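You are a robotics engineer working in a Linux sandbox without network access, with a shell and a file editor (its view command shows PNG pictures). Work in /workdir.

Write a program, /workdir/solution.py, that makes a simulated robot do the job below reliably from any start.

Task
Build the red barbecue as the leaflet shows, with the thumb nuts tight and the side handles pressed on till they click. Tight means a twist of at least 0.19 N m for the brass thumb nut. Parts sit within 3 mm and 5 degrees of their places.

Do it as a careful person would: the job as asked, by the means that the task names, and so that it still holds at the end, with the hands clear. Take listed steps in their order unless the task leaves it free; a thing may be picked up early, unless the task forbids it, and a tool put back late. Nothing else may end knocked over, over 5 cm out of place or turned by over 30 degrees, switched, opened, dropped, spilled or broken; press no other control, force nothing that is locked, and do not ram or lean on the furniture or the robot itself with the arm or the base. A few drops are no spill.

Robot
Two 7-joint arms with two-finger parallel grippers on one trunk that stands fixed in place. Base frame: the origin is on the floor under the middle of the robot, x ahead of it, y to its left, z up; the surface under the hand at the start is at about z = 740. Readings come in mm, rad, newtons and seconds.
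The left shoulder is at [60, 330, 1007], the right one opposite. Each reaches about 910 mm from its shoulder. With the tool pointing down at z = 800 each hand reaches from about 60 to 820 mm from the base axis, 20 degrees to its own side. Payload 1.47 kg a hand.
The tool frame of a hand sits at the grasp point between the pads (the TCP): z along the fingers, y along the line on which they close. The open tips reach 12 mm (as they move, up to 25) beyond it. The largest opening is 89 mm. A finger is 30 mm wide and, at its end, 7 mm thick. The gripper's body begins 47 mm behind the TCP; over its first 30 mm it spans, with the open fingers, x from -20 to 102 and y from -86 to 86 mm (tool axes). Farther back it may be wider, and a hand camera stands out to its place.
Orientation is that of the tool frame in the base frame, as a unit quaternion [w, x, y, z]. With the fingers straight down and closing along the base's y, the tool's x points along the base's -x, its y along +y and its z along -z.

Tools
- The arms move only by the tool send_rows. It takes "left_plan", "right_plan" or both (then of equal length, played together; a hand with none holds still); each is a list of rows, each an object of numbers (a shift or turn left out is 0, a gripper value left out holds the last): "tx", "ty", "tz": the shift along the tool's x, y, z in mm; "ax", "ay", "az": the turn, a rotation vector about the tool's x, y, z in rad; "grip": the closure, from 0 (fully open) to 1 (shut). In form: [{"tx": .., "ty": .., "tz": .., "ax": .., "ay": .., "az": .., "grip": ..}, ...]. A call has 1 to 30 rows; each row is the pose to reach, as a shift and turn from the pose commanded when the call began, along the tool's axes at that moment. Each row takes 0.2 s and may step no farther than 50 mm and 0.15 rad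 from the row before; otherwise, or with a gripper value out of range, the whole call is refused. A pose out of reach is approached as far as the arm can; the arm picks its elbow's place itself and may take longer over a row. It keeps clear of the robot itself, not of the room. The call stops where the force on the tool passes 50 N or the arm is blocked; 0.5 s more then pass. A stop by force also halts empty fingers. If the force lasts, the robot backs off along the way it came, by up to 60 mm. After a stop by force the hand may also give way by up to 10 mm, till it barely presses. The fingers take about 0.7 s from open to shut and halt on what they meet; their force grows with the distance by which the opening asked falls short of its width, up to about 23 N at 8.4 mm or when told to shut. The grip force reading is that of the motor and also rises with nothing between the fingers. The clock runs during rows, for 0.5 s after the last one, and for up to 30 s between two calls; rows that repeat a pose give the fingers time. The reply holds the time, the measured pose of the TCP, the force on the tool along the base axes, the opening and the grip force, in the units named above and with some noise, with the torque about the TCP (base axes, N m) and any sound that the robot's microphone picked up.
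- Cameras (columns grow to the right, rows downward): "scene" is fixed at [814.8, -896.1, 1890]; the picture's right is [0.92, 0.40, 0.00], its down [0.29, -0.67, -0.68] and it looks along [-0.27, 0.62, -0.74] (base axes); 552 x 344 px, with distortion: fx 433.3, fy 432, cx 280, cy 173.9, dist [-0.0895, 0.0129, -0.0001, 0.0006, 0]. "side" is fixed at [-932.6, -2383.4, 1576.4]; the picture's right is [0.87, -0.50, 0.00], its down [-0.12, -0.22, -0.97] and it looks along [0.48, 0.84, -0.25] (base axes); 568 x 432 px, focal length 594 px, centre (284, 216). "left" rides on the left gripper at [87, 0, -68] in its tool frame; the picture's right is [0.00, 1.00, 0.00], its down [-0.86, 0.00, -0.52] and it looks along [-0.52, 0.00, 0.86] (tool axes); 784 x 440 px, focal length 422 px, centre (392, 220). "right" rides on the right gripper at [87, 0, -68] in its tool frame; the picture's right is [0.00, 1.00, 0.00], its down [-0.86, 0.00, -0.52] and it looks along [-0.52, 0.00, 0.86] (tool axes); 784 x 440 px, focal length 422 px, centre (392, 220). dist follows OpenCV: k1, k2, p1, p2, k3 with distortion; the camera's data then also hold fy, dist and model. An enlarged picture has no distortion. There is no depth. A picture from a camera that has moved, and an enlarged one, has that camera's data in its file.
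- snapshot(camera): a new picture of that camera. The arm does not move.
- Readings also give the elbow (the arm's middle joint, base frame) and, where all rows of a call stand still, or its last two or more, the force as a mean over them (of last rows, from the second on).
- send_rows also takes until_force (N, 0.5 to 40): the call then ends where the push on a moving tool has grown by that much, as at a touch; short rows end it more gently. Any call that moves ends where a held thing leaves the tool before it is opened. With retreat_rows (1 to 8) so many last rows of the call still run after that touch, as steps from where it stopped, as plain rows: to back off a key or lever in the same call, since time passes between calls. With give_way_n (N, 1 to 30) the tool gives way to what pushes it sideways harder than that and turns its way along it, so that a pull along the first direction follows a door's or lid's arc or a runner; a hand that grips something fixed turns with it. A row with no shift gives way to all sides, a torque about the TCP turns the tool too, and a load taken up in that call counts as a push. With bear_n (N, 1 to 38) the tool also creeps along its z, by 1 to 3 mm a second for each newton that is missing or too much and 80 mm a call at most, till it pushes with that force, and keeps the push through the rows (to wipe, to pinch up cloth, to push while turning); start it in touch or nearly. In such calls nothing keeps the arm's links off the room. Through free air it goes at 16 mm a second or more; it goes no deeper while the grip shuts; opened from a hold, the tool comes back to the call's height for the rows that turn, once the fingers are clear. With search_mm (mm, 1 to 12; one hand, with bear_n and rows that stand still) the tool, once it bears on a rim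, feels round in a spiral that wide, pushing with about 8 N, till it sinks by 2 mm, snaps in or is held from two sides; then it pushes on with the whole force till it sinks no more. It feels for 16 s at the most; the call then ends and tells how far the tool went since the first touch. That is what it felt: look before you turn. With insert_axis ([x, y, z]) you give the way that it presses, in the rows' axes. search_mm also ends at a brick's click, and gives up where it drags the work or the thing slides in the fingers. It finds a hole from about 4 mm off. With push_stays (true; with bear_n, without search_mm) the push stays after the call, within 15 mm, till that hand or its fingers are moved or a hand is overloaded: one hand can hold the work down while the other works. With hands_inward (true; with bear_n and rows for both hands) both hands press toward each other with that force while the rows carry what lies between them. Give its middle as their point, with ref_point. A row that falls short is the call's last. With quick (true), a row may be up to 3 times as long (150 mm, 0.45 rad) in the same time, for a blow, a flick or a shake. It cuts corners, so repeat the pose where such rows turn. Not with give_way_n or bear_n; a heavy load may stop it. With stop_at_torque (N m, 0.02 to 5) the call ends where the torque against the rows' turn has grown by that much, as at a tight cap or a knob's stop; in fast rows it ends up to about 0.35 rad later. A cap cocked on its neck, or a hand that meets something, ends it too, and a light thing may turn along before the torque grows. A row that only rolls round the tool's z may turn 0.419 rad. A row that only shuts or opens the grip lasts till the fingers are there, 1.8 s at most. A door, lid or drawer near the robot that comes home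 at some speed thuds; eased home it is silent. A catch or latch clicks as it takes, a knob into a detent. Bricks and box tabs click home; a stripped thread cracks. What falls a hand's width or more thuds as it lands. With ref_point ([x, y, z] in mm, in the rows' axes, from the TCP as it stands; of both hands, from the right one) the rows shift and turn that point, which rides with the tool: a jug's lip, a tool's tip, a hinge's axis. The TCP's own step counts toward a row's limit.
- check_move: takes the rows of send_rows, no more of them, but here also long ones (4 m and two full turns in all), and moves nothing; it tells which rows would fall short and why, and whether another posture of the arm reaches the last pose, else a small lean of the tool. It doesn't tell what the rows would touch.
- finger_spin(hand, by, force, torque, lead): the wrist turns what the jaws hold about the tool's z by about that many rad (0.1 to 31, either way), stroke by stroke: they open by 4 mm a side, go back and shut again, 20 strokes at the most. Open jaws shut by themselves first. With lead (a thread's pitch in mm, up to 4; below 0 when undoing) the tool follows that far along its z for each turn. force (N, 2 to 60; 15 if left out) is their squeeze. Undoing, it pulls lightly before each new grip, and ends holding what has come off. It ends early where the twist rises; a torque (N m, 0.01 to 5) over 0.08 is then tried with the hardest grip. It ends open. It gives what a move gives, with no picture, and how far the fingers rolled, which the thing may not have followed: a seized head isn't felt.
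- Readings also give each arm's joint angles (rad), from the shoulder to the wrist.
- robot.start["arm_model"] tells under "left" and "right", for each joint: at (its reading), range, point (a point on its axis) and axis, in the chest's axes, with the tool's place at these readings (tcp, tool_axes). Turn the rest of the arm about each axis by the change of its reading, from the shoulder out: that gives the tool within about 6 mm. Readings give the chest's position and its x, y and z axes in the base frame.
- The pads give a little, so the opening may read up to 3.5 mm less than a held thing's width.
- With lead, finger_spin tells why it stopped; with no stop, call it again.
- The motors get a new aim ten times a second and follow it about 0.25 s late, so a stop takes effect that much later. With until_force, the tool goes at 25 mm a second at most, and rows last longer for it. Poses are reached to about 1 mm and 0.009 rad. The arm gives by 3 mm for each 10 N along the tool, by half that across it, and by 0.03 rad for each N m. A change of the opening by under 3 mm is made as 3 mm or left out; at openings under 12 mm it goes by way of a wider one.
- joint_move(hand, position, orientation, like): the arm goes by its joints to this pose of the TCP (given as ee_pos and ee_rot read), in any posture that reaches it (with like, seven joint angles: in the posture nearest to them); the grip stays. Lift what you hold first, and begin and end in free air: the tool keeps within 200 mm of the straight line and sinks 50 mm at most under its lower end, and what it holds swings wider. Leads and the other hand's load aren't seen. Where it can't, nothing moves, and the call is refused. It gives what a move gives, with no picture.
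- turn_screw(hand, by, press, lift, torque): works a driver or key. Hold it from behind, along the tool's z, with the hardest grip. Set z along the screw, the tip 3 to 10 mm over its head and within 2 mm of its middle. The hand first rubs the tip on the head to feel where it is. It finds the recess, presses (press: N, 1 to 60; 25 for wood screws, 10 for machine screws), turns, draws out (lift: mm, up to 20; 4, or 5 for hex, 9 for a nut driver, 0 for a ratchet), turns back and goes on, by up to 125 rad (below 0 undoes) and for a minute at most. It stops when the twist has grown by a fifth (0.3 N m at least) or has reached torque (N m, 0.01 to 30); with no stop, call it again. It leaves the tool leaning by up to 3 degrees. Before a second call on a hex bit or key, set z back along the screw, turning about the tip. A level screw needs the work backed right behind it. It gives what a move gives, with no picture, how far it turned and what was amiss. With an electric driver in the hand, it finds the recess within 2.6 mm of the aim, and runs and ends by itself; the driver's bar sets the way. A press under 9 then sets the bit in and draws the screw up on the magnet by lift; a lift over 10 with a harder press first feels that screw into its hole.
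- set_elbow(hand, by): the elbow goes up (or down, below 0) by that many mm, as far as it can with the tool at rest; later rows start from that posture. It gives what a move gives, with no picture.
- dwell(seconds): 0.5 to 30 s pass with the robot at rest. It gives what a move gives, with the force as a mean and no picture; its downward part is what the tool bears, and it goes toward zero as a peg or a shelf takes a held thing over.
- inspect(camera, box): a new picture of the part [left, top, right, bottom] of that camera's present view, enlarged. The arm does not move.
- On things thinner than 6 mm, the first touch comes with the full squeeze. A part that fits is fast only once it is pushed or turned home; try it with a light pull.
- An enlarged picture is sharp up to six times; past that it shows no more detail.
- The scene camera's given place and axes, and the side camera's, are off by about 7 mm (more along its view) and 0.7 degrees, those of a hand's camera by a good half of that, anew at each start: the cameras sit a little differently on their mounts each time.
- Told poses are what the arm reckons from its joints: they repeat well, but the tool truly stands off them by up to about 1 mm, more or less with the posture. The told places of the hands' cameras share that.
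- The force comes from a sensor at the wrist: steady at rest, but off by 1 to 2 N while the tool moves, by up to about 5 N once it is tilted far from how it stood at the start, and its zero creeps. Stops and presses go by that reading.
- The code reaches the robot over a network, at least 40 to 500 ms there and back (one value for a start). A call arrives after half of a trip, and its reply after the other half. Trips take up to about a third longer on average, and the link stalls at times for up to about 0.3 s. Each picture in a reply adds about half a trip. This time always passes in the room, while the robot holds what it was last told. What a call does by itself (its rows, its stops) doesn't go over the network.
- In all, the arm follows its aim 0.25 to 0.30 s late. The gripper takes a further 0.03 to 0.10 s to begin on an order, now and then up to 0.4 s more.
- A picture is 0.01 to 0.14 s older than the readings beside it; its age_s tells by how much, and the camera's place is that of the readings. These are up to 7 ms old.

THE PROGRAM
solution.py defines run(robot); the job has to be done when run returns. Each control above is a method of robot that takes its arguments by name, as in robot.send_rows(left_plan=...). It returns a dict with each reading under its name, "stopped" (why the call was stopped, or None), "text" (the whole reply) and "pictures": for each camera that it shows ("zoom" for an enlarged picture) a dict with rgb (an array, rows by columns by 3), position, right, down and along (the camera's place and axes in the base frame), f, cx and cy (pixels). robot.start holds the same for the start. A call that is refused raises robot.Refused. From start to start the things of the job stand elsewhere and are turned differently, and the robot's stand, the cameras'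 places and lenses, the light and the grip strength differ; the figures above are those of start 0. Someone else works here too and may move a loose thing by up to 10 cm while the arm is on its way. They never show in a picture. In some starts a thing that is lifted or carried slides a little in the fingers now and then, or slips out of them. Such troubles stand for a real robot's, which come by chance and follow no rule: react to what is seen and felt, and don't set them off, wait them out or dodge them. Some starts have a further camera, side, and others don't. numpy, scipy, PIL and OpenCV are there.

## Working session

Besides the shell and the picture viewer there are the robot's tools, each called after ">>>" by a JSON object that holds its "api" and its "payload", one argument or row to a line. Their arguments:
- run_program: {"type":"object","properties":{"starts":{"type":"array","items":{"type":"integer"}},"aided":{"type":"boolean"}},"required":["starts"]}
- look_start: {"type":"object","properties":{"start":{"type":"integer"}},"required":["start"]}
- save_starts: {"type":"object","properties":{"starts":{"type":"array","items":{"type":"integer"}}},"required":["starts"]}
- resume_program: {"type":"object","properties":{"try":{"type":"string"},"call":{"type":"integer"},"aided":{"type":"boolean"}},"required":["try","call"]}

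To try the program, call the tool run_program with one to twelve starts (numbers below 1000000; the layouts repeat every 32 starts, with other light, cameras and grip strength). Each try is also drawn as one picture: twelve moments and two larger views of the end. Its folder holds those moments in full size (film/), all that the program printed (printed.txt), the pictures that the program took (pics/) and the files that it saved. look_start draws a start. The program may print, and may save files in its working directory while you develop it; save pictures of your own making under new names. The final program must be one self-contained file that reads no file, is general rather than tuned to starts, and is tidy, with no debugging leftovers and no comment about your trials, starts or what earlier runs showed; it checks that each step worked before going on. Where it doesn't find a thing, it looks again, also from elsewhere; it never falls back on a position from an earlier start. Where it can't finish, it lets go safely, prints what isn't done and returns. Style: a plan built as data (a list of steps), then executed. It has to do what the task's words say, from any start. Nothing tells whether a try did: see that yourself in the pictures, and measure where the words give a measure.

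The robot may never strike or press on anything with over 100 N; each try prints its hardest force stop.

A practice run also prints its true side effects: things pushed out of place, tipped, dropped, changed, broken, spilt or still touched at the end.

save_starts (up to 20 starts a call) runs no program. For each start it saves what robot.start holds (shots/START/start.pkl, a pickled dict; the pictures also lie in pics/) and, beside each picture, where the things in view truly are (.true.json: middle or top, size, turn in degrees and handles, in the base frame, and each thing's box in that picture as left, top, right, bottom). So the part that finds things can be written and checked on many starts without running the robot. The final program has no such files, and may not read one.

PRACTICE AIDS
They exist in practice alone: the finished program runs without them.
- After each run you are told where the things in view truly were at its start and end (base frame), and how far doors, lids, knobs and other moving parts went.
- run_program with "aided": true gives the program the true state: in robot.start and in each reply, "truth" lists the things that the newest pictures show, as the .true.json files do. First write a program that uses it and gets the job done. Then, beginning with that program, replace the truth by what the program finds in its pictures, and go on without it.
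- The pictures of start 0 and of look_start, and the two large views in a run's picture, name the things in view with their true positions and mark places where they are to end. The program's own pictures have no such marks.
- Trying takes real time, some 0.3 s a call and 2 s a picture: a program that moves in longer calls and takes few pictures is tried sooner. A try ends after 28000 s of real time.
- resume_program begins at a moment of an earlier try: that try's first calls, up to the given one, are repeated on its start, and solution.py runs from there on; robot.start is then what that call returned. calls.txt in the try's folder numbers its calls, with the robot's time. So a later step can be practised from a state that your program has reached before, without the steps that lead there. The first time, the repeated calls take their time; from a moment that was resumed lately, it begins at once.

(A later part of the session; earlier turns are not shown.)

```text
                 ~~~~~^^^^^^^^^^^^^^^^^^^^^^^^^^^^^^^^^^^^^^^^^
TypeError: print() got an unexpected keyword argument 'file'

start 214: the program crashed; ended at 77 s after 43 calls; force stops 0; side effects: none; picture: runs/034_start214/film.png
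truly, at the start (base frame, mm): red firebox middle [574.0, 10.0, 796.0], turned -95.0 degrees; short burner tube middle [420.0, -264.0, 749.0], turned -92.0 degrees; short heat tent middle [581.0, -385.0, 750.0], turned 5.0 degrees; narrow iron grate middle [436.0, 354.0, 746.0], turned -92.0 degrees; short burner tube middle [403.0, -324.0, 749.0], turned -95.0 degrees; short heat tent middle [684.0, -411.0, 750.0], turned -3.0 degrees; narrow iron grate middle [437.0, 527.0, 746.0], turned -86.0 degrees; short burner tube middle [420.0, -384.0, 749.0], turned -90.0 degrees; short heat tent middle [817.0, -445.0, 750.0], turned -147.0 degrees; narrow iron grate middle [658.0, 411.0, 746.0], turned -10.0 degrees; flame channel middle [317.0, 262.0, 747.0], turned -7.0 degrees; rack post middle [490.0, -464.0, 806.0], turned -95.0 degrees; flame channel middle [301.0, -218.0, 747.0], turned 8.0 degrees; rack post middle [486.0, -513.0, 806.0], turned -95.0 degrees; warming rack middle [349.0, 20.0, 748.0], turned -95.0 degrees; grease cup middle [837.0, -214.0, 761.0], turned 119.0 degrees
truly, at the end (base frame, mm): red firebox middle [574.0, 10.0, 796.0], turned -95.0 degrees; short burner tube middle [420.0, -264.0, 749.0], turned -92.0 degrees; short heat tent middle [581.0, -385.0, 750.0], turned 5.0 degrees; narrow iron grate middle [436.0, 354.0, 746.0], turned -92.0 degrees; short burner tube middle [403.0, -324.0, 749.0], turned -95.0 degrees; short heat tent middle [684.0, -411.0, 750.0], turned -3.0 degrees; narrow iron grate middle [437.0, 527.0, 746.0], turned -86.0 degrees; short burner tube middle [420.0, -384.0, 749.0], turned -90.0 degrees; short heat tent middle [817.0, -445.0, 750.0], turned -147.0 degrees; narrow iron grate middle [658.0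, 411.0, 746.0], turned -10.0 degrees; flame channel middle [317.0, 262.0, 747.0], turned -7.0 degrees; rack post middle [490.0, -464.0, 806.0], turned -95.0 degrees; flame channel middle [301.0, -218.0, 747.0], turned 8.0 degrees; rack post middle [486.0, -513.0, 806.0], turned -95.0 degrees; warming rack middle [349.0, 20.0, 748.0], turned -95.0 degrees; grease cup middle [837.0, -214.0, 761.0], turned 119.0 degrees
Traceback (most recent call last):
  File "solution.py", line 2202, in run
    try: _run(robot)
         ~~~~^^^^^^^
  File "solution.py", line 2089, in run
    builder.build()
    ~~~~~~~~~~~~~^^
  File "solution.py", line 2070, in build
    self.survey()
    ~~~~~~~~~~~^^
  File "solution.py", line 2182, in survey
    if S is None: _survey(b)
                  ~~~~~~~^^^
  File "solution.py", line 1365, in survey
    self.find_parts(views)
    ~~~~~~~~~~~~~~~^^^^^^^
  File "solution.py", line 2151, in new
    r = old(self, *a, **k); after(self, r, *a, **k); return r
                            ~~~~~^^^^^^^^^^^^^^^^^^
  File "solution.py", line 2172, in <lambda>
    wrap_method(Surveyor, 'find_parts', lambda b, r, *a: say('missing', [(k.name, b.missing(k)) for k in KINDS if b.missing(k)]))
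                                                         ~~~^^^^^^^^^^^^^^^^^^^^^^^^^^^^^^^^^^^^^^^^^^^^^^^^^^^^^^^^^^^^^^^^^^^^
  File "solution.py", line 2101, in say
    def say(*a): print(f'[{_N[0]}]', *a, file=_LOG, flush=True)
                 ~~~~~^^^^^^^^^^^^^^^^^^^^^^^^^^^^^^^^^^^^^^^^^
TypeError: print() got an unexpected keyword argument 'file'

During handling of the above exception, another exception occurred:

Traceback (most recent call last):
  File "solution.py", line 2203, in run
    except Exception: say(traceback.format_exc())
                      ~~~^^^^^^^^^^^^^^^^^^^^^^^^
  File "solution.py", line 2101, in say
    def say(*a): print(f'[{_N[0]}]', *a, file=_LOG, flush=True)
                 ~~~~~^^^^^^^^^^^^^^^^^^^^^^^^^^^^^^^^^^^^^^^^^
TypeError: print() got an unexpected keyword argument 'file'

start 215: the program crashed; ended at 95 s after 47 calls; force stops 0; side effects: none; picture: runs/034_start215/film.png
truly, at the start (base frame, mm): red firebox middle [539.0, 43.0, 796.0], turned -89.0 degrees; short burner tube middle [316.0, -248.0, 749.0], turned -85.0 degrees; short heat tent middle [526.0, -394.0, 750.0], turned 7.0 degrees; narrow iron grate middle [349.0, 377.0, 746.0], turned -83.0 degrees; short burner tube middle [358.0, -320.0, 749.0], turned -82.0 degrees; short heat tent middle [634.0, -385.0, 750.0], turned -2.0 degrees; narrow iron grate middle [324.0, 531.0, 746.0], turned 94.0 degrees; short burner tube middle [337.0, -386.0, 749.0], turned -86.0 degrees; short heat tent middle [807.0, -459.0, 750.0], turned 40.0 degrees; narrow iron grate middle [627.0, 434.0, 746.0], turned -1.0 degrees; flame channel middle [352.0, 39.0, 747.0], turned -102.0 degrees; rack post middle [439.0, -457.0, 806.0], turned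 -90.0 degrees; flame channel middle [257.0, -195.0, 747.0], turned -2.0 degrees; rack post middle [439.0, -507.0, 806.0], turned -90.0 degrees; warming rack middle [246.0, 44.0, 748.0], turned -92.0 degrees; grease cup middle [767.0, -298.0, 761.0], turned -12.0 degrees
truly, at the end (base frame, mm): red firebox middle [539.0, 43.0, 796.0], turned -89.0 degrees; short burner tube middle [316.0, -248.0, 749.0], turned -85.0 degrees; short heat tent middle [526.0, -394.0, 750.0], turned 7.0 degrees; narrow iron grate middle [349.0, 377.0, 746.0], turned -83.0 degrees; short burner tube middle [358.0, -320.0, 749.0], turned -82.0 degrees; short heat tent middle [634.0, -385.0, 750.0], turned -2.0 degrees; narrow iron grate middle [324.0, 531.0, 746.0], turned 94.0 degrees; short burner tube middle [337.0, -386.0, 749.0], turned -86.0 degrees; short heat tent middle [807.0, -459.0, 750.0], turned 40.0 degrees; narrow iron grate middle [627.0, 434.0, 746.0], turned -1.0 degrees; flame channel middle [352.0, 39.0, 747.0], turned -102.0 degrees; rack post middle [439.0, -457.0, 806.0], turned -90.0 degrees; flame channel middle [257.0, -195.0, 747.0], turned -2.0 degrees; rack post middle [439.0, -507.0, 806.0], turned -90.0 degrees; warming rack middle [246.0, 44.0, 748.0], turned -92.0 degrees; grease cup middle [767.0, -298.0, 761.0], turned -12.0 degrees
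Traceback (most recent call last):
  File "solution.py", line 2202, in run
    try: _run(robot)
         ~~~~^^^^^^^
  File "solution.py", line 2089, in run
    builder.build()
    ~~~~~~~~~~~~~^^
  File "solution.py", line 2070, in build
    self.survey()
    ~~~~~~~~~~~^^
  File "solution.py", line 2182, in survey
    if S is None: _survey(b)
                  ~~~~~~~^^^
  File "solution.py", line 1365, in survey
    self.find_parts(views)
    ~~~~~~~~~~~~~~~^^^^^^^
  File "solution.py", line 2151, in new
    r = old(self, *a, **k); after(self, r, *a, **k); return r
                            ~~~~~^^^^^^^^^^^^^^^^^^
  File "solution.py", line 2172, in <lambda>
    wrap_method(Surveyor, 'find_parts', lambda b, r, *a: say('missing', [(k.name, b.missing(k)) for k in KINDS if b.missing(k)]))
                                                         ~~~^^^^^^^^^^^^^^^^^^^^^^^^^^^^^^^^^^^^^^^^^^^^^^^^^^^^^^^^^^^^^^^^^^^^
  File "solution.py", line 2101, in say
    def say(*a): print(f'[{_N[0]}]', *a, file=_LOG, flush=True)
                 ~~~~~^^^^^^^^^^^^^^^^^^^^^^^^^^^^^^^^^^^^^^^^^
TypeError: print() got an unexpected keyword argument 'file'

During handling of the above exception, another exception occurred:

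Traceback (most recent call last):
  File "solution.py", line 2203, in run
    except Exception: say(traceback.format_exc())
                      ~~~^^^^^^^^^^^^^^^^^^^^^^^^
  File "solution.py", line 2101, in say
    def say(*a): print(f'[{_N[0]}]', *a, file=_LOG, flush=True)
                 ~~~~~^^^^^^^^^^^^^^^^^^^^^^^^^^^^^^^^^^^^^^^^^
TypeError: print() got an unexpected keyword argument 'file'

start 216: the program crashed; ended at 102 s after 44 calls; force stops 0; side effects: none; picture: runs/034_start216/film.png
truly, at the start (base frame, mm): red firebox middle [524.0, 29.0, 796.0], turned -87.0 degrees; short burner tube middle [386.0, -264.0, 749.0], turned 93.0 degrees; short heat tent middle [540.0, -371.0, 750.0], turned 0.0 degrees; narrow iron grate middle [355.0, 362.0, 746.0], turned -95.0 degrees; short burner tube middle [303.0, -320.0, 749.0], turned -94.0 degrees; short heat tent middle [622.0, -420.0, 750.0], turned -2.0 degrees; narrow iron grate middle [350.0, 513.0, 746.0], turned -86.0 degrees; short burner tube middle [411.0, -560.0, 749.0], turned 89.0 degrees; short heat tent middle [783.0, -318.0, 750.0], turned 94.0 degrees; narrow iron grate middle [578.0, 459.0, 746.0], turned -7.0 degrees; flame channel middle [259.0, 261.0, 747.0], turned 2.0 degrees; rack post middle [442.0, -445.0, 806.0], turned -100.0 degrees; flame channel middle [276.0, -211.0, 747.0], turned -1.0 degrees; rack post middle [434.0, -494.0, 806.0], turned -100.0 degrees; warming rack middle [316.0, 24.0, 748.0], turned -89.0 degrees; grease cup middle [735.0, -228.0, 761.0], turned -93.0 degrees
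truly, at the end (base frame, mm): red firebox middle [524.0, 29.0, 796.0], turned -87.0 degrees; short burner tube middle [386.0, -264.0, 749.0], turned 93.0 degrees; short heat tent middle [540.0, -371.0, 750.0], turned 0.0 degrees; narrow iron grate middle [355.0, 362.0, 746.0], turned -95.0 degrees; short burner tube middle [303.0, -320.0, 749.0], turned -94.0 degrees; short heat tent middle [622.0, -420.0, 750.0], turned -2.0 degrees; narrow iron grate middle [350.0, 513.0, 746.0], turned -86.0 degrees; short burner tube middle [411.0, -560.0, 749.0], turned 89.0 degrees; short heat tent middle [783.0, -318.0, 750.0], turned 94.0 degrees; narrow iron grate middle [578.0, 459.0, 746.0], turned -7.0 degrees; flame channel middle [259.0, 261.0, 747.0], turned 2.0 degrees; rack post middle [442.0, -445.0, 806.0], turned -100.0 degrees; flame channel middle [276.0, -211.0, 747.0], turned -1.0 degrees; rack post middle [434.0, -494.0, 806.0], turned -100.0 degrees; warming rack middle [316.0, 24.0, 748.0], turned -89.0 degrees; grease cup middle [735.0, -228.0, 761.0], turned -93.0 degrees
Traceback (most recent call last):
  File "solution.py", line 2202, in run
    try: _run(robot)
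         ~~~~^^^^^^^
  File "solution.py", line 2089, in run
    builder.build()
    ~~~~~~~~~~~~~^^
  File "solution.py", line 2070, in build
    self.survey()
    ~~~~~~~~~~~^^
  File "solution.py", line 2182, in survey
    if S is None: _survey(b)
                  ~~~~~~~^^^
  File "solution.py", line 1365, in survey
    self.find_parts(views)
    ~~~~~~~~~~~~~~~^^^^^^^
  File "solution.py", line 2151, in new
    r = old(self, *a, **k); after(self, r, *a, **k); return r
                            ~~~~~^^^^^^^^^^^^^^^^^^
  File "solution.py", line 2172, in <lambda>
    wrap_method(Surveyor, 'find_parts', lambda b, r, *a: say('missing', [(k.name, b.missing(k)) for k in KINDS if b.missing(k)]))
                                                         ~~~^^^^^^^^^^^^^^^^^^^^^^^^^^^^^^^^^^^^^^^^^^^^^^^^^^^^^^^^^^^^^^^^^^^^
  File "solution.py", line 2101, in say
    def say(*a): print(f'[{_N[0]}]', *a, file=_LOG, flush=True)
                 ~~~~~^^^^^^^^^^^^^^^^^^^^^^^^^^^^^^^^^^^^^^^^^
TypeError: print() got an unexpected keyword argument 'file'

During handling of the above exception, another exception occurred:

Traceback (most recent call last):
  File "solution.py", line 2203, in run
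    except Exception: say(traceback.format_exc())
                      ~~~^^^^^^^^^^^^^^^^^^^^^^^^
  File "solution.py", line 2101, in say
    def say(*a): print(f'[{_N[0]}]', *a, file=_LOG, flush=True)
                 ~~~~~^^^^^^^^^^^^^^^^^^^^^^^^^^^^^^^^^^^^^^^^^
TypeError: print() got an unexpected keyword argument 'file'

start 217: the program crashed; ended at 81 s after 41 calls; force stops 0; side effects: none; picture: runs/034_start217/film.png
truly, at the start (base frame, mm): red firebox middle [531.0, 103.0, 796.0], turned -88.0 degrees; short burner tube middle [349.0, -177.0, 749.0], turned -90.0 degrees; short heat tent middle [529.0, -297.0, 750.0], turned 0.0 degrees; narrow iron grate middle [365.0, 447.0, 746.0], turned -89.0 degrees; short burner tube middle [340.0, -226.0, 749.0], turned -90.0 degrees; short heat tent middle [626.0, -312.0, 750.0], turned -178.0 degrees; narrow iron grate middle [361.0, 627.0, 746.0], turned -84.0 degrees; short burner tube middle [310.0, -289.0, 749.0], turned -91.0 degrees; short heat tent middle [785.0, -390.0, 750.0], turned -178.0 degrees; narrow iron grate middle [588.0, 482.0, 746.0], turned -4.0 degrees; flame channel middle [300.0, 358.0, 747.0], turned -6.0 degrees; rack post middle [439.0, -372.0, 806.0], turned -90.0 degrees; flame channel middle [279.0, -127.0, 747.0], turned -8.0 degrees; rack post middle [439.0, -422.0, 806.0], turned -90.0 degrees; warming rack middle [272.0, 127.0, 748.0], turned -93.0 degrees; grease cup middle [799.0, -191.0, 761.0], turned -38.0 degrees
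truly, at the end (base frame, mm): red firebox middle [531.0, 103.0, 796.0], turned -88.0 degrees; short burner tube middle [349.0, -177.0, 749.0], turned -90.0 degrees; short heat tent middle [529.0, -297.0, 750.0], turned 0.0 degrees; narrow iron grate middle [365.0, 447.0, 746.0], turned -89.0 degrees; short burner tube middle [340.0, -226.0, 749.0], turned -90.0 degrees; short heat tent middle [626.0, -312.0, 750.0], turned -178.0 degrees; narrow iron grate middle [361.0, 627.0, 746.0], turned -84.0 degrees; short burner tube middle [310.0, -289.0, 749.0], turned -91.0 degrees; short heat tent middle [785.0, -390.0, 750.0], turned -178.0 degrees; narrow iron grate middle [588.0, 482.0, 746.0], turned -4.0 degrees; flame channel middle [300.0, 358.0, 747.0], turned -6.0 degrees; rack post middle [439.0, -372.0, 806.0], turned -90.0 degrees; flame channel middle [279.0, -127.0, 747.0], turned -8.0 degrees; rack post middle [439.0, -422.0, 806.0], turned -90.0 degrees; warming rack middle [272.0, 127.0, 748.0], turned -93.0 degrees; grease cup middle [799.0, -191.0, 761.0], turned -38.0 degrees
Traceback (most recent call last):
  File "solution.py", line 2202, in run
    try: _run(robot)
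         ~~~~^^^^^^^
  File "solution.py", line 2089, in run
    builder.build()
    ~~~~~~~~~~~~~^^
  File "solution.py", line 2070, in build
    self.survey()
    ~~~~~~~~~~~^^
  File "solution.py", line 2182, in survey
    if S is None: _survey(b)
                  ~~~~~~~^^^
  File "solution.py", line 1365, in survey
    self.find_parts(views)
    ~~~~~~~~~~~~~~~^^^^^^^
  File "solution.py", line 2151, in new
    r = old(self, *a, **k); after(self, r, *a, **k); return r
                            ~~~~~^^^^^^^^^^^^^^^^^^
  File "solution.py", line 2172, in <lambda>
    wrap_method(Surveyor, 'find_parts', lambda b, r, *a: say('missing', [(k.name, b.missing(k)) for k in KINDS if b.missing(k)]))
                                                         ~~~^^^^^^^^^^^^^^^^^^^^^^^^^^^^^^^^^^^^^^^^^^^^^^^^^^^^^^^^^^^^^^^^^^^^
  File "solution.py", line 2101, in say
    def say(*a): print(f'[{_N[0]}]', *a, file=_LOG, flush=True)
                 ~~~~~^^^^^^^^^^^^^^^^^^^^^^^^^^^^^^^^^^^^^^^^^
TypeError: print() got an unexpected keyword argument 'file'

During handling of the above exception, another exception occurred:

Traceback (most recent call last):
  File "solution.py", line 2203, in run
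    except Exception: say(traceback.format_exc())
                      ~~~^^^^^^^^^^^^^^^^^^^^^^^^
  File "solution.py", line 2101, in say
    def say(*a): print(f'[{_N[0]}]', *a, file=_LOG, flush=True)
                 ~~~~~^^^^^^^^^^^^^^^^^^^^^^^^^^^^^^^^^^^^^^^^^
TypeError: print() got an unexpected keyword argument 'file'
```

```bash
cd /workdir && cat build.sh && cat dev/hooks.py && cat dev/x_run.py && cat tmp/cfg.py; cat tmp/pre.txt tmp/resume.txt; wc -l src/*
```

```text
#!/bin/bash
# build.sh            -> clean solution.py
# build.sh dev/x.py   -> solution.py with hooks and an experiment's own run()
cd /workdir
cat src/*.py > solution.py
if [ -n "$1" ]; then cat dev/hooks.py "$@" >> solution.py; fi
python3 -m py_compile solution.py


# ---- development hooks (never part of the final program) ----
import pickle, time, os, json, traceback
np.set_printoptions(suppress=True, linewidth=200, precision=2)
_LOG = open('dev.txt', 'w'); _T0 = time.time(); _N = [0]; _VIEWS = []; _FITS = []; _QUIET = [True]; _TRACE = []
def say(*a): print(f'[{_N[0]}]', *a, file=_LOG, flush=True)
def tw(M): return twist_of(M) * [1, 1, 1, 1e3, 1e3, 1e3]
_call = Arms.call
def _logged_call(self, control, **k):
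    try: r = _call(self, control, **k)
    except Trouble as e: say('REFUSED', e); raise
    _N[0] += 1
    _TRACE.append((_N[0], control, {a: b for a, b in k.items() if not a.endswith('_plan')}, {a: b for a, b in r.items() if a != 'pictures'}))
    extra = ' / '.join(l for l in r['text'].split('\n') if not l.startswith(('left_', 'right_', 'chest', 'time', 'left joints', 'right joints', 'stopped in row')))[:400]
    stop = str(r.get('stopped')).split('; the commanded')[0]
    if (r.get('stopped') and 'changed by as much' not in stop) or control not in ('send_rows', 'snapshot', 'inspect', 'joint_move') or 'bear_n' in k or any(w in r['text'] for w in ('reach', 'sound', 'heard', 'click', 'thud')):
        say(control, 'stopped:', stop, '|', extra, *[('T', r[h + '_ft_torque'], self.force(h), self.opening(h)) for h in HANDS if 'stop_at_torque' in k and h + '_plan' in k], *[(h, self.force(h).round(1), self.tool(h)[2, 3]) for h in HANDS if 'bear_n' in k and h + '_plan' in k])
    return r
Arms.call = _logged_call
_snap = Bench.snap
def _logged_snap(self, hand, zoom_on=None):
    v = _snap(self, hand, zoom_on); v.n = _N[0]; v.zoom = zoom_on is not None
    _VIEWS.append(dict(n=v.n, hand=hand, zoom=v.zoom, opening=self.opening(hand), tool=self.tool(hand), other=(self.tool(OTHER[hand]), self.opening(OTHER[hand])), told=v.told, focal=v.focal, centre=v.centre)); return v
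Bench.snap = _logged_snap
_travel = Bench.travel
def _logged_travel(self, hand, goal):
    _travel(self, hand, goal)
    _QUIET[0] or say('travel', hand, goal[:3, 3].round(), 'err', np.round(apart(goal, self.tool(hand)), 3), 'q', self.joints(hand).round(1))
Bench.travel = _logged_travel
def part_list(b): return [(p.kind.name, p.pose, PLAN.index(p.step) if p.step and (p.fastened or not p.step.fastening) else None) for p in b.parts]
def save_state(b, **more):
    pickle.dump(dict(views=_VIEWS, fits=_FITS, trace=_TRACE, mounts=b.mounts, firebox=b.firebox and b.firebox.pose, table=b.table and b.table.pose, leaflet=b.leaflet and b.leaflet.pose, board=b.board and b.board.pose, parts=part_list(b), **more), open('state.pkl', 'wb'))
def start_number(): return int(os.getcwd().split('start')[-1])
KBN = {k.name: k for k in KINDS}
def restore(b, S):
    b.mounts = S['mounts']; b.firebox = Thing(FIREBOX, S['firebox']); b.table = Thing(TABLE, S['table']); b.leaflet = Thing(LEAFLET, S['leaflet']); b.board = S['board'] is not None and Thing(BOARD, S['board']) or None
    def step_of(n, T, m):
        if m is True: return min((s for s in PLAN if s.kind.name == n), key=lambda s: apart(b.firebox.pose @ s.seat, T)[0])
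        return None if m is None or m is False else PLAN[m]
    b.parts = [Part(KBN[n].model, T, KBN[n], step_of(n, T, m), step_of(n, T, m) is not None) for n, T, m in S['parts']]; b.aim = S['aim']
    b.held = {h: (b.parts[i], T) for h, (i, T) in S.get('held', {}).items()}
    if S.get('way') is not None: b.way = Way(0, b.parts[S['way'][0]], *S['way'][1:])
_CK = {}
def checkpoint(b, note):
    _CK[_N[0]] = dict(n=_N[0], note=note, time=b.state['time'], aim=dict(b.aim), mounts=b.mounts, firebox=b.firebox.pose, table=b.table.pose, leaflet=b.leaflet.pose, board=b.board and b.board.pose, parts=part_list(b),
                      held={h: (b.parts.index(p), T) for h, (p, T) in b.held.items()}, way=(b.parts.index(b.way.part), b.way.hand, b.way.hold, b.way.start, b.way.end) if b.way and b.way.part in b.parts else None)
    pickle.dump(_CK, open('ck.pkl', 'wb')); say('===', note, 't %.0f cpu %.0f real %.0f' % (b.state['time'], time.process_time(), time.time() - _T0)); save_state(b)
def resumed(b):
    """the checkpoint named in tmp/resume.txt (run folder, key), if this is a resumed try"""
    if b.state['time'] < 1: return None
    run, k = open('/workdir/tmp/resume.txt').read().split(); S = pickle.load(open(f'/workdir/runs/{run}/ck.pkl', 'rb'))[int(k)]
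    restore(b, S); _N[0] = S['n']; say('resumed', run, k, S['time'], b.state['time']); return S
def wrap_method(cls, name, after):
    old = getattr(cls, name)
    def new(self, *a, **k):
        r = old(self, *a, **k); after(self, r, *a, **k); return r
    setattr(cls, name, new)
def F(b, hand): return 'F', b.force(hand).round(1), 'w', b.opening(hand)
def name_of(thing): return getattr(getattr(thing, 'kind', None), 'name', 'firebox' if thing.model is FIREBOX else '-')
_locate = locate
def locate(thing, views, blockers, spread, bounds, frame):
    r = _locate(thing, views, blockers, spread, bounds, frame)
    say('   loc', name_of(thing), [v.n for v in views], '%.2f/%.2f' % (r.match, r.weakest), 'moved', tw(inverse(frame) @ r.pose @ inverse(thing.pose) @ frame).round(1))
    _FITS.append(dict(ns=[v.n for v in views], cams=[v.camera for v in views], kind=[k.name for k in KINDS if k.model is thing.model], before=[v.before and v.before.n for v in views], start=thing.pose, pose=r.pose, frame=frame, doubt=(spread, bounds),
                      blockers=[(name_of(t), t.pose) for t in blockers if name_of(t) != '-']))
    return r
_fit_nut = fit_nut
def fit_nut(*a):
    r = _fit_nut(*a); say('   fit_nut %.2f/%.2f' % (r.match, r.weakest), r.pose[:3, 3].round(1), 'tilt %.2f' % tilt_of(r.pose)); return r
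_misfit = misfit
def misfit(part, seat, standoff=0.0):
    r = _misfit(part, seat, standoff); say('   misfit %.1f' % r, tw(inverse(nearest_alike(part, seat)) @ part.pose).round(1)); return r
wrap_method(Planner, 'next_way', lambda b, r, *a: say('WAY', r[0].hand, 'cost %.2f' % r[0].cost, 'lean %.2f' % np.arcsin((r[0].start @ r[0].hold)[2, 0]), 'from', r[0].start[:3, 3].round(), 'to', r[0].end[:3, 3].round(), 'direct' if r[1] else 'DRAG' if r[0].dragged else 'HALT'))
wrap_method(Handler, 'take', lambda b, r, way: say('took', *F(b, way.hand)))
wrap_method(Fastener, 'screw', lambda b, r, hand, *a: say('screwed', *F(b, hand), 't', b.state['time']))
wrap_method(Fastener, 'start_thread', lambda b, r, hand, *a: say('thread', r, *F(b, hand), b.tool(hand)[2, 3]))
wrap_method(Surveyor, 'find_parts', lambda b, r, *a: say('missing', [(k.name, b.missing(k)) for k in KINDS if b.missing(k)]))
_review = Surveyor.review
def review(b, views):
    before = list(b.parts); _review(b, views); say('review lost', [(p.kind.name, p.middle().round()) for p in before if p not in b.parts])
Surveyor.review = review

_CFG = {}; exec(open('/workdir/tmp/cfg.py').read(), _CFG)
_survey, _advance, _recover, _withdraw, _run = Builder.survey, Builder.advance, Builder.recover, Builder.withdraw, run
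def survey(b):
    S = resumed(b)
    if S is None: _survey(b)
    _QUIET[0] = False
    for k in _CFG['skip'](start_number()): _SKIP.add(PLAN[k])
    exec(open('/workdir/tmp/pre.txt').read(), {**globals(), 'b': b})
    if S and S.get('note', '').startswith('TROUBLE'): b.recover()
_SKIP = set(); _done = Builder.done
def advance(b, step):
    checkpoint(b, f'STEP {PLAN.index(step)} {step.name}')
    try: _advance(b, step)
    except Trouble as e: checkpoint(b, f'TROUBLE {e}'); raise
def recover(b):
    try: _recover(b)
    except Trouble as e: say('TROUBLE IN RECOVERY', e); raise
def withdraw(b):
    if b.table: checkpoint(b, 'END')
    _withdraw(b); save_state(b)
Builder.survey, Builder.advance, Builder.recover, Builder.withdraw = survey, advance, recover, withdraw
Builder.done = lambda b, step: step in _SKIP or _done(b, step)
def print(*a): say('PRINT', *a)
def run(robot):
    try: _run(robot)
    except Exception: say(traceback.format_exc())
    import resource; say('memory', resource.getrusage(0).ru_maxrss // 1024)
skip = lambda s: []
029_start65 349
   230 src/10_geometry.py
   115 src/15_models.py
   268 src/20_vision.py
   197 src/25_finding.py
    88 src/30_kinematics.py
   111 src/40_arms.py
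   182 src/50_bench.py
   182 src/60_survey.py
   220 src/70_planner.py
   328 src/80_fitter.py
   173 src/85_plan.py
  2094 total
```

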